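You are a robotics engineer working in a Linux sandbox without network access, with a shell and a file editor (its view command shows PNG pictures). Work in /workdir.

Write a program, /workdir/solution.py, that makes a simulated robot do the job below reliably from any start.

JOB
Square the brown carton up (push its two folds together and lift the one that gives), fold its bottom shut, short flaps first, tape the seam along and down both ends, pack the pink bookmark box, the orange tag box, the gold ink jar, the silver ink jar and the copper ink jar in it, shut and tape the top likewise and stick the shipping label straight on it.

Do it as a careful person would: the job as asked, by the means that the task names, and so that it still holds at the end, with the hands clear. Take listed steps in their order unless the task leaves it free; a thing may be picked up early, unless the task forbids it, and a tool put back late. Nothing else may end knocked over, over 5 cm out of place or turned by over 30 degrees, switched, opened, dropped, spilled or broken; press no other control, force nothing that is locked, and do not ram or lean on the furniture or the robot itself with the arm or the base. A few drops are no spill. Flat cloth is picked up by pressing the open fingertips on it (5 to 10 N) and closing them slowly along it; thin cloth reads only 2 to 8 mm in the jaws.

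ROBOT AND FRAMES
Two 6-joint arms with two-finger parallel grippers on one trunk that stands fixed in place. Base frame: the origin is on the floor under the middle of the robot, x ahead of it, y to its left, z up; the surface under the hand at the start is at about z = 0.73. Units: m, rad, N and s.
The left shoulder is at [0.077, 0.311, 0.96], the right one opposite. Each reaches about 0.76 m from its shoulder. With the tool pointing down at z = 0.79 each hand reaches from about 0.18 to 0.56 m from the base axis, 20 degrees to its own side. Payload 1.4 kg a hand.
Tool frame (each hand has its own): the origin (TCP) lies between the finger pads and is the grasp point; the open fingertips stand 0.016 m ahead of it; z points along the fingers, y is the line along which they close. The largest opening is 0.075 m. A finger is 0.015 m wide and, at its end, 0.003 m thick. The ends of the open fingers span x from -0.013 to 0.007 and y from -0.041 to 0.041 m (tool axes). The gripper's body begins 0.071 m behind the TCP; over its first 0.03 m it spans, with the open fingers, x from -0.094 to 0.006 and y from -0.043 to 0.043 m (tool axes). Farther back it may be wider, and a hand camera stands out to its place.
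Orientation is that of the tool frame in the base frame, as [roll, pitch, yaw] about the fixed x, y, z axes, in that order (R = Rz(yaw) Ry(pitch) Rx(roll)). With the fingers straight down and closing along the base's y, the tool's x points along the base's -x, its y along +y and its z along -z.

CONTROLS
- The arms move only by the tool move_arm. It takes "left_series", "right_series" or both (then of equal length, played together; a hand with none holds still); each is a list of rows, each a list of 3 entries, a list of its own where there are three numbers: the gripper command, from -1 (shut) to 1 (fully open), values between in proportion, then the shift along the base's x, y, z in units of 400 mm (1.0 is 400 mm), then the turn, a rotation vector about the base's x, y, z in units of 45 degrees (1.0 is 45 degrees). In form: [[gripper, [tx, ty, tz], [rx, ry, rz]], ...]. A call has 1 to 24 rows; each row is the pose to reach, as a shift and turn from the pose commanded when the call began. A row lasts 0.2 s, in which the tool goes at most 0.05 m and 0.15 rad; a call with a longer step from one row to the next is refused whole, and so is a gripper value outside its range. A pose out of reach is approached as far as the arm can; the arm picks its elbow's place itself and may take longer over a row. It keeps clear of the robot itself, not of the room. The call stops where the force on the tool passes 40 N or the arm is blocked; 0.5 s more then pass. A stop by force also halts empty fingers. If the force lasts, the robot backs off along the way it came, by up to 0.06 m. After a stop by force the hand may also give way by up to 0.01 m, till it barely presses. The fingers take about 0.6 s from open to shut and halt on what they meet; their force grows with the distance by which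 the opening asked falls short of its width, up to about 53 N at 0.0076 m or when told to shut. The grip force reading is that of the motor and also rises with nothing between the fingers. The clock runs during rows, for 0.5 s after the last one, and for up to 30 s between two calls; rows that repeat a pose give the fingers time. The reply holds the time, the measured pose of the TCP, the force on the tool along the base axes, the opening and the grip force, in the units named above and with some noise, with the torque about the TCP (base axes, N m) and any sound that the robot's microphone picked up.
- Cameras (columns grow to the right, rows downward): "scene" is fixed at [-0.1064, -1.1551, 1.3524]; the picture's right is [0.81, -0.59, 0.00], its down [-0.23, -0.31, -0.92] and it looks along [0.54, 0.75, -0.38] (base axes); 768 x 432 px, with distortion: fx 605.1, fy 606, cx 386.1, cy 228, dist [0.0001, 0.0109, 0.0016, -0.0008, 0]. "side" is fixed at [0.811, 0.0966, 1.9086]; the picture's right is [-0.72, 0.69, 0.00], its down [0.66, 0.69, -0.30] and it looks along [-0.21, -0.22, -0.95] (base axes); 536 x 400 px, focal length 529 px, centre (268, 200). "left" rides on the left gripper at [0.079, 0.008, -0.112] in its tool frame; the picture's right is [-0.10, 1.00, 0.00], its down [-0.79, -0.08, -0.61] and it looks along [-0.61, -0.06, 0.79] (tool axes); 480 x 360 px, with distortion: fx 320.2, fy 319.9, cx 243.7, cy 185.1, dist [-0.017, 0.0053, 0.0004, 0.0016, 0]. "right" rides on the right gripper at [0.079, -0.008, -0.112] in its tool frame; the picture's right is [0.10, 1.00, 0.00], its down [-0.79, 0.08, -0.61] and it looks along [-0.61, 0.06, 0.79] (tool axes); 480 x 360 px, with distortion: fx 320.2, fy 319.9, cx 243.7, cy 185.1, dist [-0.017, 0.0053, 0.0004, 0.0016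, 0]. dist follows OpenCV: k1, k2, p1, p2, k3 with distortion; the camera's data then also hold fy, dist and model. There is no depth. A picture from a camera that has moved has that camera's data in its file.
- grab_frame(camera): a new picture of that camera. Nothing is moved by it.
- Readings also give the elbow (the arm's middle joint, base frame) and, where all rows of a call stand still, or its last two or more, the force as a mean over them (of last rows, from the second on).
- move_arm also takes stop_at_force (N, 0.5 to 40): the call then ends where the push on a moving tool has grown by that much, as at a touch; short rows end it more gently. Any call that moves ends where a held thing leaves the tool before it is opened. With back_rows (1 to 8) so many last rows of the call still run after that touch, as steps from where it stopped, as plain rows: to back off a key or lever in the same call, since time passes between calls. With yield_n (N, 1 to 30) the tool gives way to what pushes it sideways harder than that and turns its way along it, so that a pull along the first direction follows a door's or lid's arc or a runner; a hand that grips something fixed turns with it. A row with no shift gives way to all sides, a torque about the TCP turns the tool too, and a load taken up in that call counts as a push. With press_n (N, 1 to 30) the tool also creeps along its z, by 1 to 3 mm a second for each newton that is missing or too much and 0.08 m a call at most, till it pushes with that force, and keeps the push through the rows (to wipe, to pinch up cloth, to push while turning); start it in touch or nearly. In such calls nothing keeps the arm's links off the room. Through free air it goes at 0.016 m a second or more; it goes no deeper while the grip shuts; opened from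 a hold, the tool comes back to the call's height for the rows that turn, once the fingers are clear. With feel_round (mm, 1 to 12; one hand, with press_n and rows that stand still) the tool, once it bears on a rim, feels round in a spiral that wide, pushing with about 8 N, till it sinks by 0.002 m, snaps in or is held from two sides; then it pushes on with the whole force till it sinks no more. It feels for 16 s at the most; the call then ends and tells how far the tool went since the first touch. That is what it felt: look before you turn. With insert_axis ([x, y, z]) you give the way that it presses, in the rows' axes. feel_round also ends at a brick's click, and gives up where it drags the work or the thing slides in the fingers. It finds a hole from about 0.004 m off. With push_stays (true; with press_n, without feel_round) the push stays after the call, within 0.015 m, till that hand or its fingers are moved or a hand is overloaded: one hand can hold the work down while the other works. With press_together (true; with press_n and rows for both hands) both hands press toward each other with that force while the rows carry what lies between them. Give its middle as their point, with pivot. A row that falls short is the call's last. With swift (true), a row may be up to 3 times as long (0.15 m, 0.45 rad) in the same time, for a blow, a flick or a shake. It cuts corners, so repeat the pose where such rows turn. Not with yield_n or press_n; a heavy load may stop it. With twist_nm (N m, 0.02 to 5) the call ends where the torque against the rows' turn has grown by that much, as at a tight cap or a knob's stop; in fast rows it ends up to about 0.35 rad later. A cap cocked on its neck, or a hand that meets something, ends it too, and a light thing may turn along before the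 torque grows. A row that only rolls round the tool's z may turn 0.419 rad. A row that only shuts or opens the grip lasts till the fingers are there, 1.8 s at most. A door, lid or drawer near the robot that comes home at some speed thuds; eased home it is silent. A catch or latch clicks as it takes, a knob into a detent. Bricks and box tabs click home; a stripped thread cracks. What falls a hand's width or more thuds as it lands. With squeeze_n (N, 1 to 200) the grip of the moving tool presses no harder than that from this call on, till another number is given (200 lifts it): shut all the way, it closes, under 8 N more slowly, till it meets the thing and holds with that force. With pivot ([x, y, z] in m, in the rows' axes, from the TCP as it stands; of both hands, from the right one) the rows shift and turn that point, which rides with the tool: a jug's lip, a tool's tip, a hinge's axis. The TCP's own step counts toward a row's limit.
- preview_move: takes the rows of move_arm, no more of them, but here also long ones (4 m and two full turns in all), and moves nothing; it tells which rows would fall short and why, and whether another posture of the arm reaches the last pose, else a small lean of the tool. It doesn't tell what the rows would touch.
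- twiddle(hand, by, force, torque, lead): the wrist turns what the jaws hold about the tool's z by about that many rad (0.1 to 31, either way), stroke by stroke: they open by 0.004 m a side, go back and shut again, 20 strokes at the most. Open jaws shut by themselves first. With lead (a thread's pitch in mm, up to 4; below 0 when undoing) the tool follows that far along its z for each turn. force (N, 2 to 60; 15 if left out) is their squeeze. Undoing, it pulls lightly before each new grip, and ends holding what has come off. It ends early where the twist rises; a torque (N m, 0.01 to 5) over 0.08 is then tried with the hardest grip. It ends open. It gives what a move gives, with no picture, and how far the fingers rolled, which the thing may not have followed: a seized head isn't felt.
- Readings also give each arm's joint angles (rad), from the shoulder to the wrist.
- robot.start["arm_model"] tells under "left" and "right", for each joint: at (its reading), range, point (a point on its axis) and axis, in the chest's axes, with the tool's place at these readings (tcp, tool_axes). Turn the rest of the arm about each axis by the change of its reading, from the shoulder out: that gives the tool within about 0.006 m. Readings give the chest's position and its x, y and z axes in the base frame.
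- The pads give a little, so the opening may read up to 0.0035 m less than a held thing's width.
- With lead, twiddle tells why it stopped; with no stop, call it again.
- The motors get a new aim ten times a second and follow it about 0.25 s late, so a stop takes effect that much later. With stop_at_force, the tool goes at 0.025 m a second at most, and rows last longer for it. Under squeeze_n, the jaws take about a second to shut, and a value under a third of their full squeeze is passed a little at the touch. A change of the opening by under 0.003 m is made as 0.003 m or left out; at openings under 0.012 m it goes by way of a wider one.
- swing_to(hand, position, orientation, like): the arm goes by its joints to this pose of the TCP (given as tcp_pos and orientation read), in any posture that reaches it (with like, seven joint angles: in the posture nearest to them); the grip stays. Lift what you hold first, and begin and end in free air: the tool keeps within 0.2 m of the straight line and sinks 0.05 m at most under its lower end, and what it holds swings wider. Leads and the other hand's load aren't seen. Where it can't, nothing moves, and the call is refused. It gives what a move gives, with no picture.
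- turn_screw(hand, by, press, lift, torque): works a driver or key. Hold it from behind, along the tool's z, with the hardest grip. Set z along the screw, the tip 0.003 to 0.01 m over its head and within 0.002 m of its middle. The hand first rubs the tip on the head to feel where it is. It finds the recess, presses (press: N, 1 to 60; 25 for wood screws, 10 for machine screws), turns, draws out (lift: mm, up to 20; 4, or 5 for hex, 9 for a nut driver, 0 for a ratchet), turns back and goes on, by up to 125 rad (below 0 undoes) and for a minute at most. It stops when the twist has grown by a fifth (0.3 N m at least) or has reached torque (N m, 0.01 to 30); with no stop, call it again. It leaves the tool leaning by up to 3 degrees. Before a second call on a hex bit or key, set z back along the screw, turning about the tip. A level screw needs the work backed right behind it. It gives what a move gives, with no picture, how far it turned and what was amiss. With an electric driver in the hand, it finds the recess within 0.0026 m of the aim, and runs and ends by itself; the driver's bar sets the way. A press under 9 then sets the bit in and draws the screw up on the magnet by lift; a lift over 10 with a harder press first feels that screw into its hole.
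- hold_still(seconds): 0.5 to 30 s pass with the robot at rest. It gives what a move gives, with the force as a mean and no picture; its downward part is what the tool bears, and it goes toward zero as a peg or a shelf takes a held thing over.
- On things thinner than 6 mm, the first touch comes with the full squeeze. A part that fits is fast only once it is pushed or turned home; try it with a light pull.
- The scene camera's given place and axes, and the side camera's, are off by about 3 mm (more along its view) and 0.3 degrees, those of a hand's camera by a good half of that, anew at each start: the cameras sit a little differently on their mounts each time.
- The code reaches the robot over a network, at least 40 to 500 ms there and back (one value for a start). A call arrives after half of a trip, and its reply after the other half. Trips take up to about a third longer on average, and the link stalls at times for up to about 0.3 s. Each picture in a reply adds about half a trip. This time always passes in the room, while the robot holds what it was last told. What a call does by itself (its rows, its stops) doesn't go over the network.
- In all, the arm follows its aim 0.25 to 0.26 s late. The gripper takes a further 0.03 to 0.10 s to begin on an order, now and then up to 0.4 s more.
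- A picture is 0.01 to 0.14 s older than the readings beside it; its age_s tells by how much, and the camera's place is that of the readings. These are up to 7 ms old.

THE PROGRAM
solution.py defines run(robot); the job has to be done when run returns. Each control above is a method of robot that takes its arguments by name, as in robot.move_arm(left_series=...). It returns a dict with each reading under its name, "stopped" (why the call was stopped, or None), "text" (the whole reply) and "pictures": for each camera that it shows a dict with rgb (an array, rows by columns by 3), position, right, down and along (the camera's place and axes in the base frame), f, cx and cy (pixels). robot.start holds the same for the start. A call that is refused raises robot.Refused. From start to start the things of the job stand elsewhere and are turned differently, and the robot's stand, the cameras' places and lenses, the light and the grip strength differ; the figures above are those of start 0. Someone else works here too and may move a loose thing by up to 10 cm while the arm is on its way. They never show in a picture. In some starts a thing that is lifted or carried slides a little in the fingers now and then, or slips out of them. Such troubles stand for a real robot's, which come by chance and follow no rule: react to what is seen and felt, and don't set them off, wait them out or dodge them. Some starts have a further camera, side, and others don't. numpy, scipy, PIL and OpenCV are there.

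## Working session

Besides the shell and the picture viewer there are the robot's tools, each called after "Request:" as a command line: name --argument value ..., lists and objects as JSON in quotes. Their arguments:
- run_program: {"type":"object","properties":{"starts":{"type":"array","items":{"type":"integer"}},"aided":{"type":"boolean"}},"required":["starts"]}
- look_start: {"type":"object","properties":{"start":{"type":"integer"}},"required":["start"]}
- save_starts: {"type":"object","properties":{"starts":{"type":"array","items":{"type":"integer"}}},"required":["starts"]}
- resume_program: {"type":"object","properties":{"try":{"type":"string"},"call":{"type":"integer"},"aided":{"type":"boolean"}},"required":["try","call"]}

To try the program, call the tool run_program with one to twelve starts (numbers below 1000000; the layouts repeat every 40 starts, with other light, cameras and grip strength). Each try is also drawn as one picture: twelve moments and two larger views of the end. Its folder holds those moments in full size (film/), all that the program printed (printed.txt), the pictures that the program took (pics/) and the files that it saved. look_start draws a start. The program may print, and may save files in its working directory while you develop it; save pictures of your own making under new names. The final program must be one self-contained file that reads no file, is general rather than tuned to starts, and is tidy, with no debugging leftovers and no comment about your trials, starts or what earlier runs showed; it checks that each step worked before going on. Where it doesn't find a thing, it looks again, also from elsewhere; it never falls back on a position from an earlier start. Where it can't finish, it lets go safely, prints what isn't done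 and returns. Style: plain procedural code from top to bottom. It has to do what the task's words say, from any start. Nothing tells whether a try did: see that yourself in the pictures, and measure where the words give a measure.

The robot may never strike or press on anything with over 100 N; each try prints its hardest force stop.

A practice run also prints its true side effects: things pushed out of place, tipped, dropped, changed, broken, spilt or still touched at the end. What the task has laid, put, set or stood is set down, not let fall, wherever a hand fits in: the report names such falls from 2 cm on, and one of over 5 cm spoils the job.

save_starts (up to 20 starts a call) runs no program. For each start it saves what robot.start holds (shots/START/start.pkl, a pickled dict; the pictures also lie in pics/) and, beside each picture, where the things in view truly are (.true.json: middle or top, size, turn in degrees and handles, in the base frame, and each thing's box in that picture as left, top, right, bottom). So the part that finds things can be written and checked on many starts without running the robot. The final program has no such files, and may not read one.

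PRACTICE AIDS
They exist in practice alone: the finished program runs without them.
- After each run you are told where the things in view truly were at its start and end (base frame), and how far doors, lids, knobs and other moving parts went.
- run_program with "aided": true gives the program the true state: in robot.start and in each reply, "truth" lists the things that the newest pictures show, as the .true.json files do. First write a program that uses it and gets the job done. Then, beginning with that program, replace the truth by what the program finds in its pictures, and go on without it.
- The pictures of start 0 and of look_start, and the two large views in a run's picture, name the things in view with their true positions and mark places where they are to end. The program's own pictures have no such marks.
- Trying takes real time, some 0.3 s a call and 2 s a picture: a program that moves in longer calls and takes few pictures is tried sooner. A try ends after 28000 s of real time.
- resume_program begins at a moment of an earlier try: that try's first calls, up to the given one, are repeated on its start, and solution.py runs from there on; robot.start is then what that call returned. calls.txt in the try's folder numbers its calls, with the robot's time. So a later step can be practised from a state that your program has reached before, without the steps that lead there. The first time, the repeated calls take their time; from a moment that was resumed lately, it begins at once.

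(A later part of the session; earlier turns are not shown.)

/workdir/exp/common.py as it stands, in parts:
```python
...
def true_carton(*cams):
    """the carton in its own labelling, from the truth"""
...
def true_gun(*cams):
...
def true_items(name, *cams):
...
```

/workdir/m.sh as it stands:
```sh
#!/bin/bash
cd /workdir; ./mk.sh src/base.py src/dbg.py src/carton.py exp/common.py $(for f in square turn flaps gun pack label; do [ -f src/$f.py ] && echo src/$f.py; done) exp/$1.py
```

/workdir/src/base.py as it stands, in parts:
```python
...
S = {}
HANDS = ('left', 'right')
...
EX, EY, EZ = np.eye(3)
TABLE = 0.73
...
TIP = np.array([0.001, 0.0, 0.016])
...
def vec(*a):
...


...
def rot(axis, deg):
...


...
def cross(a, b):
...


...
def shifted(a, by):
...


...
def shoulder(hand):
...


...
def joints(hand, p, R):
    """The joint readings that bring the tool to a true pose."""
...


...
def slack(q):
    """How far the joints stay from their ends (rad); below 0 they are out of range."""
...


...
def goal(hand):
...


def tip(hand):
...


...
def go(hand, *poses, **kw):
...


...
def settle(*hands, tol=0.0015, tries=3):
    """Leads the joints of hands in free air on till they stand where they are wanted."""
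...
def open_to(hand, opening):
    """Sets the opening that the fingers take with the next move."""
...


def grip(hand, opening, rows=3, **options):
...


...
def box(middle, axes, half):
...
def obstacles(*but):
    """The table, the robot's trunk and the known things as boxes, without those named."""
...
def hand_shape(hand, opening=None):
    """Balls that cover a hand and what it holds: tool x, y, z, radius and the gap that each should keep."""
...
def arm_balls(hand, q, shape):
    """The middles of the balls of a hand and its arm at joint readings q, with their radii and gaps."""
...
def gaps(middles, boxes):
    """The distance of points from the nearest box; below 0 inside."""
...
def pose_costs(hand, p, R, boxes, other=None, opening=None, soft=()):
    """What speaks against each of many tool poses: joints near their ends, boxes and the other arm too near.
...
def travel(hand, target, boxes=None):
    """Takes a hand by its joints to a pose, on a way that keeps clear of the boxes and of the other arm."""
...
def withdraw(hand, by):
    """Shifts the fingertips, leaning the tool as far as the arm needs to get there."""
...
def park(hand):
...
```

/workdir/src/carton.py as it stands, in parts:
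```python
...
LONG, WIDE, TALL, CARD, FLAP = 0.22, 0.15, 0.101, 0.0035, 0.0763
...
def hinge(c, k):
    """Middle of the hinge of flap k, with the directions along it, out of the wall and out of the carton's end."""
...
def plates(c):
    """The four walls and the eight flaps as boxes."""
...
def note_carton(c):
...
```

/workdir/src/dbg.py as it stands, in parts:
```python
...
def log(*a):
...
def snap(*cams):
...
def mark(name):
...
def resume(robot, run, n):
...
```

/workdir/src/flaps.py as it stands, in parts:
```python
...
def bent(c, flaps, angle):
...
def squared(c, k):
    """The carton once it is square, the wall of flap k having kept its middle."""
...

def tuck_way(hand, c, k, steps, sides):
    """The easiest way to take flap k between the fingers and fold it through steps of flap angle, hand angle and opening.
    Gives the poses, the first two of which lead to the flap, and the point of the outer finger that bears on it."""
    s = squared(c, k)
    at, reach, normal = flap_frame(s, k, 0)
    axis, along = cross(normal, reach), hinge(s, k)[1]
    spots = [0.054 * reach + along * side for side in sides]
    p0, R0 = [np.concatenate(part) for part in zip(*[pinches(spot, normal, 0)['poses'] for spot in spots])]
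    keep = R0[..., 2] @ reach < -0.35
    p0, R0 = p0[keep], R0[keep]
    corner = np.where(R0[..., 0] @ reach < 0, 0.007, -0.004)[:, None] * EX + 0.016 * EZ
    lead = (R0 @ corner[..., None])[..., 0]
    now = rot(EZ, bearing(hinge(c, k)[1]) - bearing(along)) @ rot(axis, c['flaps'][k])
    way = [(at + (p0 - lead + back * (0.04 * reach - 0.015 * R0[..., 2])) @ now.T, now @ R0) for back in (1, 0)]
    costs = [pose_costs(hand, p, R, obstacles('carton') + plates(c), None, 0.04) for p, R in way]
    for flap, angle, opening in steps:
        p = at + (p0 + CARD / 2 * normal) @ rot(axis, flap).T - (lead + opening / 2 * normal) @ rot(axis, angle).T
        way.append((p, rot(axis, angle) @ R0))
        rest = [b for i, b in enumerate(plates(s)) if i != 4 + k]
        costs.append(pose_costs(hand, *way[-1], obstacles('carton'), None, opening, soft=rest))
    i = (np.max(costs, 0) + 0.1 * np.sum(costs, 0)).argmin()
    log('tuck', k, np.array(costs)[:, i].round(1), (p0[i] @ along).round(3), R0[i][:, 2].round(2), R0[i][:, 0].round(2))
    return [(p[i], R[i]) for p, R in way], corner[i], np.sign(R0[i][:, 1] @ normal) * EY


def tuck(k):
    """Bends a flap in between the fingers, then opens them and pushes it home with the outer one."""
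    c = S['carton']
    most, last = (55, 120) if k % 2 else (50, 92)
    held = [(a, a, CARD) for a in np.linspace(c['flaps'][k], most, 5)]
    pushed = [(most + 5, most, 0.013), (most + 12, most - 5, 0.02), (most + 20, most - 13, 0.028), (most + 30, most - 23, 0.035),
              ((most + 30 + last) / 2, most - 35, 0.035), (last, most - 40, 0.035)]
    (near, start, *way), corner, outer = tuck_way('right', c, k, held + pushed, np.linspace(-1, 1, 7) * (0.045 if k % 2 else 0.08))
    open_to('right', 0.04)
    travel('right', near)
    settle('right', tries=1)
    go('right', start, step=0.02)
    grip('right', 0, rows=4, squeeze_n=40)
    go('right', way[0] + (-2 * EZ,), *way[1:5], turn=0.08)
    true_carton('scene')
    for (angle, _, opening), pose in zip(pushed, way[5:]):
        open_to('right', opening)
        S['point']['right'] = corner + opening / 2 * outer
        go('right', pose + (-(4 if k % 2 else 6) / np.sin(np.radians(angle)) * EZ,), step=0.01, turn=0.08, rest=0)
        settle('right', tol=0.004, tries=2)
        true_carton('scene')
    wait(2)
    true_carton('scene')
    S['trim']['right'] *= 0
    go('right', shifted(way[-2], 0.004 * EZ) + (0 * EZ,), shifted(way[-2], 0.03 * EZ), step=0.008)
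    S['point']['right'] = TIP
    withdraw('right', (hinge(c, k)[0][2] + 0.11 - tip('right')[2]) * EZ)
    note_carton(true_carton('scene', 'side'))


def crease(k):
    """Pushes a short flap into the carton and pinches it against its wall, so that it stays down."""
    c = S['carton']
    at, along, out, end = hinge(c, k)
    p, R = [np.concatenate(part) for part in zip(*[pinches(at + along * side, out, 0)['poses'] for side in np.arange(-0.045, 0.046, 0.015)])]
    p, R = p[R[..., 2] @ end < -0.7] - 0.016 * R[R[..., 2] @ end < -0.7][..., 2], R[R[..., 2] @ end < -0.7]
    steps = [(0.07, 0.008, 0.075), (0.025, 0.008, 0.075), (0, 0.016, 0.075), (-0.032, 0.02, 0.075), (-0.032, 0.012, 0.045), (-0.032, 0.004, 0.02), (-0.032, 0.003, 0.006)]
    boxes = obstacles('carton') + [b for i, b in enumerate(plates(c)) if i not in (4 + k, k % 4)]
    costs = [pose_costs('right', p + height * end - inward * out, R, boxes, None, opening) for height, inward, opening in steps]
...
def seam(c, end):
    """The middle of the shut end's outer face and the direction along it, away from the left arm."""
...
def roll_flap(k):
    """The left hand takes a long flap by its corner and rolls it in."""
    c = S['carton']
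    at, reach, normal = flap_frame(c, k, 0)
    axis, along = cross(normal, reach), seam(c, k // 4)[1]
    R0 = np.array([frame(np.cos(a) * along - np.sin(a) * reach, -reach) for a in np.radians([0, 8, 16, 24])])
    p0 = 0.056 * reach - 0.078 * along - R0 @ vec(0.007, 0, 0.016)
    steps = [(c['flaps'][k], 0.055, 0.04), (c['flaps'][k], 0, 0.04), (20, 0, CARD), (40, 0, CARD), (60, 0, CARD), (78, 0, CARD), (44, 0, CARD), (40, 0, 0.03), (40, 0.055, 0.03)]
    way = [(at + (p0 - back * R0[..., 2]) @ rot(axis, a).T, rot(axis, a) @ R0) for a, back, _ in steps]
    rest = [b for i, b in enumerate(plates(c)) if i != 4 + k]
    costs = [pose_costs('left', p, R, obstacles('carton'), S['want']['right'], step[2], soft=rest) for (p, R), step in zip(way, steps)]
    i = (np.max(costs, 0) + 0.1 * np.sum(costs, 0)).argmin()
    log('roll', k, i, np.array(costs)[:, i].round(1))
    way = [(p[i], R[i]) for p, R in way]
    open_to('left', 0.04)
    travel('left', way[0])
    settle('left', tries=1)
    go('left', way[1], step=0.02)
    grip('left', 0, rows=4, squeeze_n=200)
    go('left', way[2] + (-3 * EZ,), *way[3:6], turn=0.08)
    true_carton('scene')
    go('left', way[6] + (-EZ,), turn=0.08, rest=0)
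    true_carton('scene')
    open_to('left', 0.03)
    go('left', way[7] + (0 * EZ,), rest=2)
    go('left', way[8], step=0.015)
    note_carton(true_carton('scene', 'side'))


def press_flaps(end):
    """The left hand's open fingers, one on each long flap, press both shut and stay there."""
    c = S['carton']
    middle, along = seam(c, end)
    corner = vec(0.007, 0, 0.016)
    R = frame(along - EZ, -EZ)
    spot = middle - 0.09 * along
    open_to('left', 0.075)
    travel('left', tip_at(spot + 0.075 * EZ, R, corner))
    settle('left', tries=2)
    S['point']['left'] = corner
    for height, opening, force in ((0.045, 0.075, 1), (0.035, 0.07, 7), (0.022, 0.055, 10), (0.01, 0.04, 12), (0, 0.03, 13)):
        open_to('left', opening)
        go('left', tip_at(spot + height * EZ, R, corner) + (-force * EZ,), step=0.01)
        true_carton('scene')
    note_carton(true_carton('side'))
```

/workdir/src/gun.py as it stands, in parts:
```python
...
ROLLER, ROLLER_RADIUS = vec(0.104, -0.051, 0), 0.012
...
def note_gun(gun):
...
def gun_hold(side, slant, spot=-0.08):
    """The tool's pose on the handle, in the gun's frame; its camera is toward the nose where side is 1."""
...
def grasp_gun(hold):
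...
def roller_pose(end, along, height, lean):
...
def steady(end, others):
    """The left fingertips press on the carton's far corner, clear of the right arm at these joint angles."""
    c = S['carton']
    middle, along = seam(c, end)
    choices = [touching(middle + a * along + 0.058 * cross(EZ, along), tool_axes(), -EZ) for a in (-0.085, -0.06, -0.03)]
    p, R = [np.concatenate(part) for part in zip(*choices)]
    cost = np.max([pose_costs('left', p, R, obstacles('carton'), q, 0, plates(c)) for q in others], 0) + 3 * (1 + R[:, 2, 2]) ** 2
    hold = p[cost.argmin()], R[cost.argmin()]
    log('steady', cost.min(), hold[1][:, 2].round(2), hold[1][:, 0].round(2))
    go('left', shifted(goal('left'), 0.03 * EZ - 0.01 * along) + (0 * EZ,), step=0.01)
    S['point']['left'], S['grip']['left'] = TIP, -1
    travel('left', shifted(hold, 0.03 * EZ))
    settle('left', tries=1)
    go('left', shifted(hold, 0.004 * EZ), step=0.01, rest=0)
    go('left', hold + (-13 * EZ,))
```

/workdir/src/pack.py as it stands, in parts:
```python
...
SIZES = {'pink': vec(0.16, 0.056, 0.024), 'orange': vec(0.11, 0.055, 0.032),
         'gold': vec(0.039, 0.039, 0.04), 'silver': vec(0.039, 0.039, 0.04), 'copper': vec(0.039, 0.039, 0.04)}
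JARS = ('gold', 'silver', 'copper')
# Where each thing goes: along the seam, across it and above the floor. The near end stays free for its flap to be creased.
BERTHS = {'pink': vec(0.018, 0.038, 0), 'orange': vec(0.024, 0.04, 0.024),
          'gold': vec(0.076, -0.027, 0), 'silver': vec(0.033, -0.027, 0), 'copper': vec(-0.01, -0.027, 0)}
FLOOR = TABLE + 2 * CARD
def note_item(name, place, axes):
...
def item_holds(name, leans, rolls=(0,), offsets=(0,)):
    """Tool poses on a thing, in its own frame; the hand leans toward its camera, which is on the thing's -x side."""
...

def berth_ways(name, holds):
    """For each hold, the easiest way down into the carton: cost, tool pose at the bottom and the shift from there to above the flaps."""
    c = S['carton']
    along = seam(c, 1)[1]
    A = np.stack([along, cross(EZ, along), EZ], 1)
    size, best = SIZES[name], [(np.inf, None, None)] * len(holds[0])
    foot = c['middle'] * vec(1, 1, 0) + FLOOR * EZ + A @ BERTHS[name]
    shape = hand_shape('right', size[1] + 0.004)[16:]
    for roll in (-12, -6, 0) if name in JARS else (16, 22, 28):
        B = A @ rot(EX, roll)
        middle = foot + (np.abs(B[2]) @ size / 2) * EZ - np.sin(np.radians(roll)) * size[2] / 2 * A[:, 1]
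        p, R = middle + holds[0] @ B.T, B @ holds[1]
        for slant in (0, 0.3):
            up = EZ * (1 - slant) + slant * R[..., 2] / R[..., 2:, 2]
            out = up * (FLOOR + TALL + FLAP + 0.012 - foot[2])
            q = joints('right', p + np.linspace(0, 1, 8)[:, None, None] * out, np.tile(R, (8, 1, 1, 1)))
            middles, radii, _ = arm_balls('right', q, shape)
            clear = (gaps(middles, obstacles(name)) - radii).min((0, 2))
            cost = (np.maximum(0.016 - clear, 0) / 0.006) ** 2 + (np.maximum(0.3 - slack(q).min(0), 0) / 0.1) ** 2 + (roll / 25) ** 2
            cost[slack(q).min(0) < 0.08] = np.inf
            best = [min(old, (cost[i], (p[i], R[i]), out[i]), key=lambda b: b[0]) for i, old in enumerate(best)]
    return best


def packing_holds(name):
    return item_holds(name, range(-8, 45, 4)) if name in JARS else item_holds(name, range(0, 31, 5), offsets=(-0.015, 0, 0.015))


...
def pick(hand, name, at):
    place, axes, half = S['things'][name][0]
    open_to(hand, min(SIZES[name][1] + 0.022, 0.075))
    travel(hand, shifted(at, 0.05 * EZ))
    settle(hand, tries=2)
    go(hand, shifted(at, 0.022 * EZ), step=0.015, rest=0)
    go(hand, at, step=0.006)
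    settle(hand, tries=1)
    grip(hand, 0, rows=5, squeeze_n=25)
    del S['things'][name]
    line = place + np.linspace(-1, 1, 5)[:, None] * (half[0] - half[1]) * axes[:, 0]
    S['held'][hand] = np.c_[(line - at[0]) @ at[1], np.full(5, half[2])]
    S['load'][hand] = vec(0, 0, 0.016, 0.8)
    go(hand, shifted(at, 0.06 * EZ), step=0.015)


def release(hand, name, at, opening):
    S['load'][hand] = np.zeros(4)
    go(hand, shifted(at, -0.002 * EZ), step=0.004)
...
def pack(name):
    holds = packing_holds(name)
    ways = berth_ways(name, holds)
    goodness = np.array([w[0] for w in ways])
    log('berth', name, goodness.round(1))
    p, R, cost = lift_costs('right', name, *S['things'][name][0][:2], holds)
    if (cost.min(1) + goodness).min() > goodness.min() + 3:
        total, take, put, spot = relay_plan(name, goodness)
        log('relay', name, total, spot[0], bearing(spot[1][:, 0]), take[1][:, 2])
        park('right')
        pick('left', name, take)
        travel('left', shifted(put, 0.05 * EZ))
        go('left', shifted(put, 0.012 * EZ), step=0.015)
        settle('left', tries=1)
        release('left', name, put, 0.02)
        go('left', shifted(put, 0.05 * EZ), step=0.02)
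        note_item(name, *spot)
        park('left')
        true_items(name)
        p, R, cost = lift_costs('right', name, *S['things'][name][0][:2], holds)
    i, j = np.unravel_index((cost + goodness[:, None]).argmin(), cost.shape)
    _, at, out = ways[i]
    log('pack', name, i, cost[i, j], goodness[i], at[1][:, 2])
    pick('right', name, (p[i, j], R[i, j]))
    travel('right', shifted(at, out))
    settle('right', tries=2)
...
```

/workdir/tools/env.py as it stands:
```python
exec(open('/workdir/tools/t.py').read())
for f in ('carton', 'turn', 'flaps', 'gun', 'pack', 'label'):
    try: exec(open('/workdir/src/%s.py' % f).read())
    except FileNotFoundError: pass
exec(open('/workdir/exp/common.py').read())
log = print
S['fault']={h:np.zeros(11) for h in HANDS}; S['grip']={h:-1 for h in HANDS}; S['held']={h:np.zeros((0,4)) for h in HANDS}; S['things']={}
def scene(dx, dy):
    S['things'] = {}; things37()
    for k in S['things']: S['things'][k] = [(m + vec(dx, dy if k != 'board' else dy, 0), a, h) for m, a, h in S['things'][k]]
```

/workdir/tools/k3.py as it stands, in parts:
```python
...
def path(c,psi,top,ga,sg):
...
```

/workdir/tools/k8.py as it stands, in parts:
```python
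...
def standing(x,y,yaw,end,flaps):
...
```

```bash
cd /workdir && python3 - <<'E'
import re
s=open('src/pack.py').read()
s=s.replace("'gold': vec(0.076, -0.027, 0), 'silver': vec(0.033, -0.027, 0), 'copper': vec(-0.01, -0.027, 0)}","'gold': vec(0.08, -0.028, 0), 'silver': vec(0.037, -0.028, 0), 'copper': vec(-0.006, -0.028, 0)}")
a=s.index('def berth_ways'); b=s.index('def packing_holds')
s=s[:a]+'''def shaft(c):
    """The open carton's walls and flaps as thick blocks, with the axes along and across its seam."""
    along = seam(c, 1)[1]
    A, high = np.stack([along, cross(EZ, along), EZ], 1), (TALL + FLAP) / 2
    middle = c['middle'] * vec(1, 1, 0) + (TABLE + high) * EZ
    return A, [box(middle + side * (half + 0.1) * A[:, i], A, np.r_[np.roll([0.1, 0.3], i), high]) for i, half in enumerate((LONG / 2, WIDE / 2)) for side in (-1, 1)]


def berth_ways(name, holds):
    """For each hold, the easiest way down into the carton: cost, tool pose at the bottom and the shift from there to above the flaps."""
    c = S['carton']
    A, walls = shaft(c)
    size, best = SIZES[name], [(np.inf, None, None)] * len(holds[0])
    foot = c['middle'] * vec(1, 1, 0) + FLOOR * EZ + A @ BERTHS[name]
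    shape = hand_shape('right', size[1] + 0.004)[16:]
    for roll, yaw in [(roll, yaw) for roll in (-15, -10) for yaw in (-8, 0, 8)] if name in JARS else [(roll, 0) for roll in (16, 22, 28)]:
        B = A @ rot(EX, roll) @ rot(EZ, yaw)
        middle = foot + (np.abs(B[2]) @ size / 2) * EZ - np.sin(np.radians(roll)) * size[2] / 2 * A[:, 1]
        p, R = middle + holds[0] @ B.T, B @ holds[1]
        for slant in (0, 0.3):
            up = EZ * (1 - slant) + slant * R[..., 2] / R[..., 2:, 2]
            out = up * (FLOOR + TALL + FLAP + 0.008 - foot[2])
            q = joints('right', p + np.linspace(0, 1, 12)[:, None, None] * out, np.tile(R, (12, 1, 1, 1)))
            middles, radii, _ = arm_balls('right', q, shape)
            clear = (gaps(middles, walls + obstacles(name, 'carton')) - radii).min((0, 2))
            cost = (np.maximum(0.016 - clear, 0) / 0.004) ** 2 + (np.maximum(0.2 - slack(q).min(0), 0) / 0.1) ** 2 + (roll / 25) ** 2
            cost[slack(q).min(0) < 0.05] = np.inf
            best = [min(old, (cost[i], (p[i], R[i]), out[i]), key=lambda b: b[0]) for i, old in enumerate(best)]
    return best


'''+s[b:]
s=s.replace("item_holds(name, range(-8, 45, 4))","item_holds(name, range(-6, 49, 3))")
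s=s.replace("""    if (cost.min(1) + goodness).min() > goodness.min() + 3:""","""    if (cost.min(1) + goodness).min() > goodness.min() + 1.5:""")
open('src/pack.py','w').write(s)
E
cat > tools/k21.py <<'E'
import sys; sys.path.insert(0,'tools')
from env import *
from k8 import standing
import time
S['want']={h:np.zeros(6) for h in HANDS}
for x,y,yaw in((.447,-.19,-42),(.42,-.2,-42),(.42,-.24,-48),(.45,-.25,-48),(.48,-.2,-42),(.5,-.2,-42),(.52,-.2,-42)):
    S['things']={}
    note_carton(standing(x,y,yaw,1,[0]*4)); c=S['carton']; A=shaft(c)[0]
    out=[]
    t=time.time()
    for name in SIZES:
        h=packing_holds(name); w=berth_ways(name,h); g=np.array([k[0] for k in w]); i=g.argmin()
        out.append('%s %.1f(%d)'%(name,g[i],i))
        note_item(name,c['middle']*vec(1,1,0)+(FLOOR+SIZES[name][2]/2)*EZ+A@BERTHS[name],A)
    print(x,y,yaw,out,round(time.time()-t,1))
E
python3 tools/k21.py
```

```text
0.447 -0.19 -42 ['pink 3.7(11)', 'orange 2.4(14)', 'gold 15.2(14)', 'silver 13.9(7)', 'copper 53.3(5)'] 0.2
0.42 -0.2 -42 ['pink 3.7(11)', 'orange 2.4(14)', 'gold 15.2(14)', 'silver 13.3(7)', 'copper 32.8(4)'] 0.2
0.42 -0.24 -48 ['pink 3.7(11)', 'orange 2.4(14)', 'gold 15.2(14)', 'silver 13.3(7)', 'copper 31.8(3)'] 0.2
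0.45 -0.25 -48 ['pink 3.7(11)', 'orange 2.4(14)', 'gold 15.2(14)', 'silver 13.5(7)', 'copper 52.4(5)'] 0.2
0.48 -0.2 -42 ['pink 3.7(11)', 'orange 2.4(14)', 'gold 15.2(14)', 'silver 15.0(10)', 'copper 102.3(7)'] 0.2
0.5 -0.2 -42 ['pink 3.7(11)', 'orange 2.4(14)', 'gold 15.2(14)', 'silver 15.0(10)', 'copper 131.1(8)'] 0.2
0.52 -0.2 -42 ['pink 3.7(11)', 'orange 2.4(14)', 'gold 15.2(14)', 'silver 16.5(10)', 'copper 161.6(9)'] 0.2
```

```bash
cd /workdir && python3 - <<'E'
s=open('src/pack.py').read()
a=s.index('def berth_ways'); b=s.index('def packing_holds')
s=s[:a]+'''def berth_ways(name, holds):
    """For each hold, the easiest way out of the carton from the thing's berth: its cost and the tool's poses."""
    c = S['carton']
    A, walls = shaft(c)
    size, best = SIZES[name], [(np.inf, None)] * len(holds[0])
    foot = c['middle'] * vec(1, 1, 0) + FLOOR * EZ + A @ BERTHS[name]
    shape, packed = hand_shape('right', size[1] + 0.004)[16:], [S['things'][n][0] for n in SIZES if n != name and n in S['things']]
    rises = np.linspace(0, FLOOR + TALL + FLAP + 0.008 - foot[2], 12)
    for roll, yaw in [(roll, yaw) for roll in (-15, -10) for yaw in (-8, 0, 8)] if name in JARS else [(roll, 0) for roll in (16, 22, 28)]:
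        B = A @ rot(EX, roll) @ rot(EZ, yaw)
        middle = foot + (np.abs(B[2]) @ size / 2) * EZ - np.sin(np.radians(roll)) * size[2] / 2 * A[:, 1]
        for slant, lean in ((0, 0), (0.3, 0), (0, 22))[:3 if name in JARS else 2]:
            turn = np.array([rot(cross(foot - shoulder('right'), EZ), np.interp(rise, [0.075, 0.18], [0, lean])) @ B for rise in rises])
            R = turn[:, None] @ holds[1]
            p = middle + holds[0] @ turn.swapaxes(1, 2) + rises[:, None, None] * (EZ * (1 - slant) + slant * R[0, :, :, 2] / R[0, :, 2:, 2])
            q = joints('right', p, R)
            middles, radii, _ = arm_balls('right', q, shape)
            clear = (np.minimum(gaps(middles, walls + obstacles('carton', *SIZES)), gaps(middles, packed + walls[:1]) + 0.012) - radii).min((0, 2))
            cost = (np.maximum(0.016 - clear, 0) / 0.004) ** 2 + (np.maximum(0.2 - slack(q).min(0), 0) / 0.1) ** 2 + (roll / 25) ** 2 + lean / 50
            cost[slack(q).min(0) < 0.04] = np.inf
            best = [min(old, (cost[i], list(zip(p[:, i], R[:, i]))), key=lambda b: b[0]) for i, old in enumerate(best)]
    return best


'''+s[b:]
a=s.index("    _, at, out = ways[i]")
s=s[:a]+'''    way = ways[i][1]
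    log('pack', name, i, cost[i, j], goodness[i], way[0][1][:, 2])
    pick('right', name, (p[i, j], R[i, j]))
    travel('right', way[-1])
    settle('right', tries=2)
    true_carton('scene', 'right')
    go('right', *way[-2:5:-1], step=0.015)
    settle('right', tries=1)
    go('right', *way[5:0:-1], step=0.012)
    true_carton('scene', 'right')
    release('right', name, way[0], 0.009)
    go('right', *way[1:], step=0.012)
    true_items(name, 'right')
    note_carton(true_carton('scene'))
'''
open('src/pack.py','w').write(s)
E
python3 tools/k21.py
```

```text
0.447 -0.19 -42 ['pink 3.7(11)', 'orange 2.4(14)', 'gold 3.4(15)', 'silver 3.8(9)', 'copper 30.8(3)'] 0.5
0.42 -0.2 -42 ['pink 3.7(11)', 'orange 2.4(14)', 'gold 3.4(15)', 'silver 3.4(8)', 'copper 30.3(3)'] 0.5
0.42 -0.24 -48 ['pink 3.7(11)', 'orange 2.4(14)', 'gold 3.4(15)', 'silver 3.3(8)', 'copper 30.2(3)'] 0.5
0.45 -0.25 -48 ['pink 3.7(11)', 'orange 2.4(14)', 'gold 3.4(15)', 'silver 2.5(8)', 'copper 28.3(3)'] 0.4
0.48 -0.2 -42 ['pink 3.7(11)', 'orange 2.4(14)', 'gold 3.4(15)', 'silver 3.0(8)', 'copper 28.7(3)'] 0.5
0.5 -0.2 -42 ['pink 3.7(11)', 'orange 2.4(14)', 'gold 3.4(15)', 'silver 2.8(8)', 'copper 28.2(3)'] 0.5
0.52 -0.2 -42 ['pink 3.7(11)', 'orange 2.4(14)', 'gold 3.4(15)', 'silver 2.7(8)', 'copper 28.2(3)'] 0.5
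```

```bash
cd /workdir && python3 - <<'E'
s=open('src/pack.py').read()
a=s.index("BERTHS = "); b=s.index("FLOOR = ")
s=s[:a]+'''BERTHS = {'pink': vec(0.02, 0.033, 0), 'orange': vec(0.044, -0.033, 0),
          'gold': vec(0.078, 0.029, 0.024), 'silver': vec(0.034, 0.029, 0.024), 'copper': vec(0.066, -0.03, 0.032)}
'''+s[b:]
s=s.replace("""    for roll, yaw in [(roll, yaw) for roll in (-15, -10) for yaw in (-8, 0, 8)] if name in JARS else [(roll, 0) for roll in (16, 22, 28)]:
""","""    for roll, yaw in [(roll * np.sign(BERTHS[name][1]), yaw) for roll in (5, 10, 15, 20) for yaw in ((-8, 0, 8) if name in JARS else (0,))]:
""")
s=s.replace("for slant, lean in ((0, 0), (0.3, 0), (0, 22))[:3 if name in JARS else 2]:","for slant, lean in ((0, 0), (0.3, 0), (0, 12)):")
s=s.replace("item_holds(name, range(0, 31, 5), offsets=(-0.015, 0, 0.015))","item_holds(name, range(0, 41, 4), offsets=(-0.015, 0, 0.015))")
open('src/pack.py','w').write(s)
s=open('tools/k21.py').read()
s=s.replace("out.append('%s %.1f(%d)'%(name,g[i],i))","out.append('%s %.1f(%d %s)'%(name,g[i],i,(w[i][1][0][1][:,2]@A).round(2)))")
open('tools/k21.py','w').write(s)
E
python3 tools/k21.py
```

```text
0.447 -0.19 -42 ['pink 3.5(14 [ 0.28  0.33 -0.9 ])', 'orange 14.2(16 [ 0.34 -0.16 -0.93])', 'gold 0.2(16 [ 0.66  0.22 -0.72])', 'silver 2.1(8 [ 0.31  0.12 -0.94])', 'copper 0.2(14 [ 0.58 -0.22 -0.78])'] 0.7
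0.42 -0.2 -42 ['pink 3.5(14 [ 0.28  0.33 -0.9 ])', 'orange 13.7(12 [ 0.28 -0.17 -0.95])', 'gold 0.2(16 [ 0.66  0.22 -0.72])', 'silver 2.1(8 [ 0.31  0.12 -0.94])', 'copper 0.2(14 [ 0.58 -0.22 -0.78])'] 0.7
0.42 -0.24 -48 ['pink 3.5(14 [ 0.28  0.33 -0.9 ])', 'orange 13.6(12 [ 0.28 -0.17 -0.95])', 'gold 0.2(16 [ 0.66  0.22 -0.72])', 'silver 2.1(8 [ 0.31  0.12 -0.94])', 'copper 0.2(14 [ 0.58 -0.22 -0.78])'] 0.7
0.45 -0.25 -48 ['pink 3.5(14 [ 0.28  0.33 -0.9 ])', 'orange 13.5(12 [ 0.28 -0.17 -0.95])', 'gold 0.2(16 [ 0.66  0.22 -0.72])', 'silver 2.1(8 [ 0.31  0.12 -0.94])', 'copper 0.2(14 [ 0.58 -0.22 -0.78])'] 0.7
0.48 -0.2 -42 ['pink 3.5(14 [ 0.28  0.33 -0.9 ])', 'orange 13.7(12 [ 0.28 -0.17 -0.95])', 'gold 0.2(16 [ 0.66  0.22 -0.72])', 'silver 2.1(8 [ 0.31  0.12 -0.94])', 'copper 0.2(14 [ 0.58 -0.22 -0.78])'] 0.9
0.5 -0.2 -42 ['pink 3.5(14 [ 0.28  0.33 -0.9 ])', 'orange 13.7(12 [ 0.28 -0.17 -0.95])', 'gold 0.2(16 [ 0.66  0.22 -0.72])', 'silver 2.1(8 [ 0.31  0.12 -0.94])', 'copper 0.2(14 [ 0.58 -0.22 -0.78])'] 0.9
0.52 -0.2 -42 ['pink 3.5(14 [ 0.28  0.33 -0.9 ])', 'orange 13.7(12 [ 0.28 -0.17 -0.95])', 'gold 0.2(16 [ 0.66  0.22 -0.72])', 'silver 2.1(8 [ 0.31  0.12 -0.94])', 'copper 0.3(14 [ 0.58 -0.22 -0.78])'] 0.8
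```

```bash
cd /workdir && cat > tools/k22.py <<'E'
import sys; sys.path.insert(0,'tools')
from env import *
from k8 import standing
S['want']={h:np.zeros(6) for h in HANDS}
x,y,yaw=.447,-.19,-42
for pv,ov,os_,jv in((.04,-.025,.044,.035),(.04,-.028,.05,.035),(.038,-.022,.05,.032),(.038,-.026,.052,.032)):
    BERTHS.update(pink=vec(.02,pv,0),orange=vec(os_,ov,0),gold=vec(.078,jv,.024),silver=vec(.034,jv,.024),copper=vec(.066,ov,.032))
    S['things']={}
    note_carton(standing(x,y,yaw,1,[0]*4)); c=S['carton']; A=shaft(c)[0]
    out=[]
    for name in SIZES:
        h=packing_holds(name); w=berth_ways(name,h); g=np.array([k[0] for k in w]); i=g.argmin()
        out.append('%s %.1f(%d %s)'%(name,g[i],i,(w[i][1][0][1][:,2]@A).round(2)))
        note_item(name,c['middle']*vec(1,1,0)+(FLOOR+SIZES[name][2]/2)*EZ+A@BERTHS[name],A)
    print(pv,ov,out)
E
sed -i 's/for roll in (5, 10, 15, 20) for yaw/for roll in (5, 10, 15, 20, 25) for yaw/' src/pack.py; python3 tools/k22.py
```

```text
0.04 -0.025 ['pink 3.5(14 [ 0.28  0.33 -0.9 ])', 'orange 6.7(23 [ 0.47 -0.15 -0.87])', 'gold 0.4(16 [ 0.66  0.28 -0.69])', 'silver 2.3(8 [ 0.31  0.2  -0.93])', 'copper 0.2(13 [ 0.54 -0.15 -0.83])']
0.04 -0.028 ['pink 3.5(14 [ 0.28  0.33 -0.9 ])', 'orange 7.7(22 [ 0.47 -0.15 -0.87])', 'gold 0.4(16 [ 0.66  0.28 -0.69])', 'silver 2.3(8 [ 0.31  0.2  -0.93])', 'copper 0.2(14 [ 0.58 -0.22 -0.78])']
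0.038 -0.022 ['pink 3.5(14 [ 0.28  0.33 -0.9 ])', 'orange 7.1(26 [ 0.53 -0.15 -0.84])', 'gold 0.2(16 [ 0.66  0.22 -0.72])', 'silver 2.3(8 [ 0.31  0.2  -0.93])', 'copper 0.1(14 [ 0.58 -0.15 -0.8 ])']
0.038 -0.026 ['pink 3.5(14 [ 0.28  0.33 -0.9 ])', 'orange 6.5(26 [ 0.53 -0.15 -0.84])', 'gold 0.2(16 [ 0.66  0.22 -0.72])', 'silver 2.3(8 [ 0.31  0.2  -0.93])', 'copper 0.2(14 [ 0.58 -0.22 -0.78])']
```

```bash
cd /workdir && python3 - <<'E'
s=open('src/pack.py').read()
a=s.index("BERTHS = "); b=s.index("FLOOR = ")
s=s[:a]+'''BERTHS = {'pink': vec(0.02, 0.039, 0), 'orange': vec(0.05, -0.026, 0),
          'gold': vec(0.078, 0.033, 0.024), 'silver': vec(0.034, 0.033, 0.024), 'copper': vec(0.066, -0.026, 0.032)}
'''+s[b:]
s=s.replace("""    settle(hand, tries=2)
    go(hand, shifted(at, 0.022 * EZ), step=0.015, rest=0)
""","""    settle(hand, tries=2)
    true_items(name, hand)
    if np.linalg.norm(S['things'][name][0][0] - place) > 0.006:
        return False
    go(hand, shifted(at, 0.022 * EZ), step=0.015, rest=0)
""")
s=s.replace("""    go(hand, shifted(at, 0.06 * EZ), step=0.015)


def release""","""    go(hand, shifted(at, 0.06 * EZ), step=0.015)
    return True


def release""")
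s=s.replace("        pick('left', name, take)\n","        if not pick('left', name, take):\n            return pack(name)\n")
s=s.replace("    pick('right', name, (p[i, j], R[i, j]))\n","    if not pick('right', name, (p[i, j], R[i, j])):\n        return pack(name)\n")
s=s.replace("    true_carton('scene', 'right')\n","")
open('src/pack.py','w').write(s)
E
./m.sh a6 && W=0.03 python3 tools/dry.py 061_start37 332 | tail -3; grep -E 'relay|^pack' /tmp/dry/log.txt
```

```text
dry ok 129 calls 686 s
pack pink 14 0.12701333266884618 3.4617314068067206 [ 0.2867  0.3192 -0.9034]
pack orange 29 0.0006791562138782273 2.0812463057608843 [ 0.5803 -0.2293 -0.7818]
relay gold 0.16000000000000003 [ 0.33 -0.04  0.75] 0.0 [ 0.454  0.    -0.891]
pack gold 16 0.0 0.16000000000000003 [ 0.6697  0.1981 -0.716 ]
relay silver 2.315391933548834 [ 0.33 -0.04  0.75] 0.0 [ 0.454  0.    -0.891]
pack silver 8 0.0 2.315391933548834 [ 0.3128  0.1941 -0.9299]
pack copper 14 0.0 0.16000000000000003 [ 0.5742 -0.2407 -0.7828]
```

Request:
resume_program --try "061_start37" --call 332 --aided true

```text
start 37: the program ran to its end; ended at 712 s after 146 calls; force stops 0; side effects: none; picture: runs/063_start37/film.png
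truly, at the start (base frame, m): brown carton middle [0.46, -0.155, 0.732], turned -90.0 degrees; pink bookmark box middle [0.385, 0.105, 0.746], turned -90.0 degrees; brown carton inside top [0.415, -0.155, 0.808], turned -90.0 degrees; orange tag box middle [0.47, 0.105, 0.75], turned -90.0 degrees; gold ink jar middle [0.548, 0.169, 0.754], turned -90.0 degrees; silver ink jar middle [0.548, 0.105, 0.754], turned -90.0 degrees; copper ink jar middle [0.548, 0.041, 0.754], turned -90.0 degrees; shipping label middle [0.677, 0.04, 0.805], turned -90.0 degrees; brown carton left bottom flap middle [0.375, -0.12, 0.738], turned to 0.0 degrees (shut 90.0, open 0.0); brown carton front bottom flap middle [0.371, -0.155, 0.732], turned to 0.0 degrees (shut 90.0, open 0.0); brown carton left wall middle [0.46, -0.12, 0.738], turned to 2.0 degrees (shut 90.0, open 0.0); brown carton back bottom flap middle [0.371, -0.305, 0.741], turned to 0.0 degrees (shut 90.0, open 0.0); brown carton right bottom flap middle [0.375, -0.34, 0.734], turned to -0.0 degrees (shut 90.0, open 0.0); brown carton back wall middle [0.46, -0.305, 0.741], turned to 178.0 degrees (shut 90.0, open 0.0); brown carton left top flap middle [0.545, -0.12, 0.738], turned to 0.0 degrees (shut 90.0, open 0.0); brown carton right wall middle [0.46, -0.34, 0.734], turned to 2.0 degrees (shut 90.0, open 0.0)
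truly, at the end (base frame, m): brown carton middle [0.5, -0.132, 0.782], turned -41.0 degrees; pink bookmark box middle [0.488, -0.176, 0.749], turned 142.0 degrees; brown carton inside top [0.45, -0.19, 0.738], turned -41.0 degrees; orange tag box middle [0.467, -0.247, 0.753], turned 138.0 degrees; gold ink jar middle [0.529, -0.217, 0.781], turned -137.0 degrees; silver ink jar middle [0.497, -0.192, 0.781], turned -135.0 degrees; copper ink jar middle [0.491, -0.258, 0.789], turned -140.0 degrees; shipping label middle [0.677, 0.04, 0.805], turned -90.0 degrees; brown carton back top flap middle [0.405, -0.252, 0.871], turned to 1.2 degrees (shut 90.0, open 0.0); brown carton right top flap middle [0.537, -0.265, 0.867], turned to -0.0 degrees (shut 90.0, open 0.0); brown carton back wall middle [0.405, -0.253, 0.782], turned to 92.6 degrees (shut 90.0, open 0.0); red tape gun middle [0.446, -0.598, 0.759], turned 44.0 degrees; brown carton right wall middle [0.537, -0.265, 0.782], turned to 87.4 degrees (shut 90.0, open 0.0); brown carton left top flap middle [0.368, -0.12, 0.867], turned to 0.5 degrees (shut 90.0, open 0.0); brown carton back bottom flap middle [0.43, -0.224, 0.732], turned to 90.0 degrees (shut 90.0, open 0.0); brown carton front top flap middle [0.5, -0.133, 0.871], turned to 1.3 degrees (shut 90.0, open 0.0)
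truly, parts that move: brown carton left bottom flap turns from 90 (shut) to 0 (open) degrees: 0 at the start, 0 to 90.6 on the way, 89.9 at the end; brown carton front bottom flap turns from 90 (shut) to 0 (open) degrees: 0 at the start, 0 to 90.3 on the way, 90.2 at the end; brown carton left wall turns from 90 (shut) to 0 (open) degrees: 2 at the start, 2 to 87.4 on the way, 87.4 at the end; brown carton back bottom flap turns from 90 (shut) to 0 (open) degrees: 0 at the start, 0 to 90 on the way, 90 at the end; brown carton right bottom flap turns from 90 (shut) to 0 (open) degrees: -0 at the start, -0 to 90 on the way, 89.9 at the end; brown carton back wall turns from 90 (shut) to 0 (open) degrees: 178 at the start, 92.6 to 178 on the way, 92.6 at the end; brown carton left top flap turns from 90 (shut) to 0 (open) degrees: 0 at the start, 0 to 0.5 on the way, 0.5 at the end; brown carton right wall turns from 90 (shut) to 0 (open) degrees: 2 at the start, 2 to 87.4 on the way, 87.4 at the end
```

```bash
cd /workdir && grep -E 'relay|^pack|MARK|F \[[^]]*[0-9][0-9]\.' runs/063_start37/log.txt | cut -c1-150; grep item runs/063_start37/log.txt | tail -5;  grep 'item silver' runs/063_start37/log.txt
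```

```text
pack pink 14 0.12701333266884618 3.477171557918155 [ 0.4249  0.0594 -0.9033]
MARK pink 358
pack orange 26 0.5339455794576959 8.425949522536392 [ 0.2946 -0.4644 -0.8353]
MARK orange 378
relay gold 0.16000000000000003 [ 0.33 -0.04  0.75] 0.0 [ 0.    -0.454 -0.891]
pack gold 16 0.0 0.16000000000000003 [ 0.646  -0.2654 -0.7149]
MARK gold 416
relay silver 2.241649692341459 [ 0.33 -0.04  0.75] 0.0 [ 0.    -0.454 -0.891]
pack silver 8 0.0 2.241649692341459 [ 0.4196  0.0179 -0.9073]
MARK silver 455
pack copper 14 0.0 0.16000000000000003 [ 0.296  -0.5477 -0.7818]
MARK copper 476
   > item pink [0.488, -0.176, 0.749] 142.0 0 in carton [ 16.  36. -33.]
   > item orange [0.467, -0.247, 0.753] 138.0 0 in carton [ 47. -32. -29.]
   > item gold [0.529, -0.217, 0.781] -137.0 0 in carton [74. 31. -1.]
   > item silver [0.497, -0.192, 0.781] -135.0 0 in carton [33. 29. -1.]
   > item copper [0.491, -0.258, 0.789] -140.0 0 in carton [ 72. -25.   7.]
   > item silver [0.548, 0.105, 0.754] -90.0 0 in carton [-122.  288.  -28.]
   > item silver [0.33, -0.038, 0.75] -61.0 0 in carton [-194.   37.  -32.]
   > item silver [0.33, -0.038, 0.75] -61.0 0 in carton [-194.   37.  -32.]
   > item silver [0.497, -0.192, 0.781] -135.0 0 in carton [33. 29. -1.]
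   > item silver [0.497, -0.192, 0.781] -135.0 0 in carton [33. 29. -1.]
   > item silver [0.497, -0.192, 0.781] -135.0 0 in carton [33. 29. -1.]
```

```bash
cd /workdir && python3 - <<'E'
s=open('src/flaps.py').read()
s=s.replace("def tuck_way(hand, c, k, steps, sides):","def tuck_way(hand, c, k, steps, sweep):")
s=s.replace("for side in sides]\n    p0, R0","for side in np.linspace(-0.052, 0.052, 9)]\n    p0, R0")
s=s.replace("""        costs.append(pose_costs(hand, *way[-1], obstacles('carton'), None, opening, soft=rest))
""","""        costs.append(pose_costs(hand, *way[-1], obstacles('carton'), None, opening, soft=rest))
    costs.append(pose_costs(hand, *way[-1], obstacles('carton') + sweep, None, opening))
""")
a=s.index("def tuck(k):"); b=s.index("def crease(k):")
s=s[:a]+'''def tuck(k, last, sweep=[]):
    """Bends a short flap in between the right fingers, then opens them and pushes it to its last angle with the outer one."""
    c = S['carton']
    held = [(a, a, CARD) for a in np.linspace(c['flaps'][k], 55, 5)]
    pushed = [(60, 55, 0.013), (67, 50, 0.02), (75, 42, 0.028), (85, 32, 0.035), ((85 + last) / 2, 20, 0.035), (last, 15, 0.035)]
    (near, start, *way), corner, outer = tuck_way('right', c, k, held + pushed, sweep)
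    open_to('right', 0.04)
    travel('right', near)
    settle('right', tries=1)
    go('right', start, step=0.02)
    grip('right', 0, rows=4, squeeze_n=40)
    go('right', way[0] + (-2 * EZ,), *way[1:5], turn=0.08)
    true_carton('scene')
    for (angle, _, opening), pose in zip(pushed, way[5:]):
        open_to('right', opening)
        S['point']['right'] = corner + opening / 2 * outer
        go('right', pose + (-4 / np.sin(np.radians(angle)) * EZ,), step=0.01, turn=0.08, rest=0)
        settle('right', tol=0.004, tries=2)
    note_carton(true_carton('scene', 'side'))
    return way[-2]


def leave_flap(k, above):
    S['trim']['right'] *= 0
    go('right', shifted(above, 0.004 * EZ) + (0 * EZ,), shifted(above, 0.03 * EZ), step=0.008)
    S['point']['right'] = TIP
    withdraw('right', (hinge(S['carton'], k)[0][2] + 0.11 - tip('right')[2]) * EZ)
    note_carton(true_carton('scene', 'side'))


'''+s[b:]
s=s.replace("((0.045, 0.075, 1), (0.035, 0.07, 7), (0.022, 0.055, 10), (0.01, 0.04, 12), (0, 0.03, 13))","((0.045, 0.075, 1), (0.035, 0.07, 7), (0.022, 0.055, 10), (0.01, 0.04, 11), (0, 0.03, 11))")
s+='''

def fold_flaps(end):
    """Folds the near short flap so that it stays, and holds the far one down till the first long flap lies over it."""
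    c = S['carton']
    along = seam(c, end)[1]
    near, far = sorted((4 * end + 1, 4 * end + 3), key=lambda k: hinge(c, k)[0] @ along)
    second, first = sorted((4 * end, 4 * end + 2), key=lambda k: hinge(c, k)[0] @ cross(EZ, along))
    leave_flap(near, tuck(near, 120))
    crease(near)
    mark('creased')
    above = tuck(far, 98, [plates(bent(S['carton'], [first], a))[4 + first] for a in (20, 35, 50, 65, 80)])
    mark('held')
    roll_flap(first)
    leave_flap(far, above)
    park('right')
    mark('first')
    roll_flap(second)
'''
open('src/flaps.py','w').write(s)
s=open('src/gun.py').read()
s=s.replace("hold + (-13 * EZ,)","hold + (-11 * EZ,)")
s+='''

def tape(end):
    """One stroke: up the far wall, along the seam and down the near wall, where the tape is torn off."""
    L, R, along = LONG / 2 + CARD, ROLLER_RADIUS, seam(S['carton'], end)[1]
    S['point']['right'] = S['hold'][0] + S['hold'][1] @ ROLLER

    def at(s, height, lean, ahead=0, down=0):
        return roller_pose(end, s, height, lean) + (ahead * along - down * EZ,)

    travel('right', at(L + R + 0.04, 0.03, 0)[:2])
    go('right', at(L + R + 0.03, -0.06, -10), step=0.02)
    settle('right', tries=1)
    go('right', at(L + R + 0.004, -0.06, -10), step=0.008, rest=0)
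    go('right', at(L + R, -0.06, -10, -5))
    true_carton('scene')
    go('right', at(L + R, -0.012, -10, -5), step=0.006)
    go('right', at(L + R, -0.003, -8, -3), at(L + 0.7 * R, 0.7 * R, -3, -2, 2), at(L, R, 3, 0, 4), step=0.003)
    true_carton('scene')
    go('right', at(L - 0.03, R, 10, 0, 5), at(0, R, 12, 0, 5), step=0.012)
    true_carton('scene')
    way = [at(-0.06, R, 30, 0, 5), at(-L + 0.01, R, 45, 0, 5), at(-L, R, 48, 1, 4), at(-L - 0.7 * R, 0.7 * R, 52, 2, 2),
           at(-L - R, 0, 55, 4, 1), at(-L - R, -0.01, 55, 6), at(-L - R, -0.068, 55, 6)]
    steady(end, [joints('right', *w[:2]) for w in way])
    mark('steady')
    for w in way:
        go('right', w, step=0.008)
        true_carton('scene')
    go('right', at(-L - R, -0.068, 55), at(-L - R - 0.05, -0.04, 55), step=0.008)
    true_carton('scene')
    go('right', at(-L - R - 0.05, 0.05, 45))
    go('left', shifted(goal('left'), 0.03 * EZ) + (0 * EZ,), step=0.01)
    S['point']['right'] = TIP
'''
open('src/gun.py','w').write(s)
E
cat > exp/a7.py <<'E'

def run(robot):
    resume(robot, '063_start37', 476)
    park('left')
    fold_flaps(1)
    mark('folded')
    snap('side', 'scene')
    press_flaps(1)
    mark('pressed')
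    note_gun(true_gun('scene', 'right'))
    grasp_gun(gun_hold(1, 22))
    go('right', shifted(goal('right'), .05 * EZ))
    mark('gun')
    tape(1)
    mark('taped')
    snap('side', 'scene')
E
tail -5 runs/063_start37/calls.txt; ./m.sh a7 && W=0.003 python3 tools/dry.py 063_start37 476 | tail -3; grep -vE '^  #|^travel' /tmp/dry/log.txt | cut -c1-200
```

```text
474 707.7 s grab_frame
475 707.8 s grab_frame
476 708.8 s hold_still
477 711.8 s move_arm
478 711.9 s grab_frame
resumed 063_start37 476 708.8
tuck 5 [0.  0.  0.  0.  0.  0.  0.9 2.1 1.7 1.5 1.5 1.6 1.7 0. ] -0.013 [ 0.43  0.49 -0.76] [-0.49 -0.57 -0.65]
crease 5 [0. 0. 0. 0. 0. 0. 0.] 0.03 [ 0.07  0.08 -0.99] [-0.61 -0.78 -0.11]
MARK creased 513
tuck 7 [0.4 0.  0.  0.  0.  0.  1.1 1.1 1.2 1.1 1.1 1.2 1.2 0. ] -0.039 [ 0.18  0.21 -0.96] [-0.63 -0.73 -0.27]
MARK held 537
roll 4 2 [  0.    1.5   1.5   9.6 101.8 611.7   9.3   7.5   1.8]
MARK first 549
roll 6 0 [275.4  15.5  43.    inf   inf   inf   inf   inf   inf]Traceback (most recent call last):
  File "/workdir/tools/dry.py", line 43, in <module>
    runpy.run_path('/workdir/solution.py')['run'](r)
    ~~~~~~~~~~~~~~~~~~~~~~~~~~~~~~~~~~~~~~~~~~~~~^^^
  File "/workdir/solution.py", line 1380, in run
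    fold_flaps(1)
    ~~~~~~~~~~^^^
  File "/workdir/solution.py", line 1080, in fold_flaps
    roll_flap(second)
    ~~~~~~~~~^^^^^^^^
  File "/workdir/solution.py", line 1033, in roll_flap
    travel('left', way[0])
    ~~~~~~^^^^^^^^^^^^^^^^
  File "/workdir/solution.py", line 477, in travel
    raise Trouble('the %s arm finds no free way' % hand)
<run_path>.Trouble: the left arm finds no free way
```

```bash
cd /workdir && python3 - <<'E'
s=open('src/flaps.py').read()
s=s.replace("""        settle('right', tol=0.004, tries=2)
    note_carton(true_carton('scene', 'side'))""","""        settle('right', tol=0.004, tries=2)
    note_carton(bent(squared(c, k), [k], last))
    note_carton(true_carton('scene', 'side'))""")
s=s.replace("""    S['point']['right'] = TIP
    note_carton(true_carton('scene', 'side'))


def seam""","""    S['point']['right'] = TIP
    note_carton(bent(c, [k], 88))
    note_carton(true_carton('scene', 'side'))


def seam""")
s=s.replace("""    go('left', way[8], step=0.015)
""","""    go('left', way[8], step=0.015)
    note_carton(bent(c, [k], 40))
""")
s=s.replace("""        true_carton('scene')
    note_carton(true_carton('side'))""","""        true_carton('scene')
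    note_carton(bent(c, range(4 * end, 4 * end + 4), 90))
    note_carton(true_carton('side'))""")
s=s.replace("    log('roll', k, i, np.array(costs)[:, i].round(1))","    log('roll', k, i, np.array(costs).T.round(1))")
open('src/flaps.py','w').write(s)
E
./m.sh a7 && W=0.003 python3 tools/dry.py 063_start37 476 2>&1| tail -1; grep -vE '^  #|^travel' /tmp/dry/log.txt | cut -c1-200
```

```text
<run_path>.Trouble: the left arm finds no free way
resumed 063_start37 476 708.8
tuck 5 [0.  0.  0.  0.  0.  0.  0.9 2.1 1.7 1.5 1.5 1.6 1.7 0. ] -0.013 [ 0.43  0.49 -0.76] [-0.49 -0.57 -0.65]
crease 5 [0. 0. 0. 0. 0. 0. 0.] 0.03 [ 0.07  0.08 -0.99] [-0.65 -0.75 -0.1 ]
MARK creased 513
tuck 7 [0.  0.  0.  0.  0.  0.  0.2 0.3 0.3 0.3 0.2 0.2 0.3 1.6] -0.026 [ 0.23  0.27 -0.93] [-0.61 -0.71 -0.36]
MARK held 535
roll 4 3 [[  inf   inf   inf   inf   inf   inf   inf   inf   inf]
 [  0.5   0.2   0.2   2.1 283.5   inf  11.8   2.1  14.6]
 [  0.    0.    0.    0.   97.4 564.3   0.    0.    1.5]
 [  0.    0.    0.    0.    3.7 563.4   0.    0.    0.3]]
MARK first 547
roll 6 0 [[  inf  16.8  44.4   inf   inf   inf   inf   inf   inf]
 [133.3   1.6   0.1   1.7   inf   inf   2.6   1.7  20.4]
 [ 87.6   0.    0.    0.    2.    inf   0.    0.    1. ]
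 [ 56.5   0.    0.    0.    2.2   inf   0.    0.    0. ]]
```

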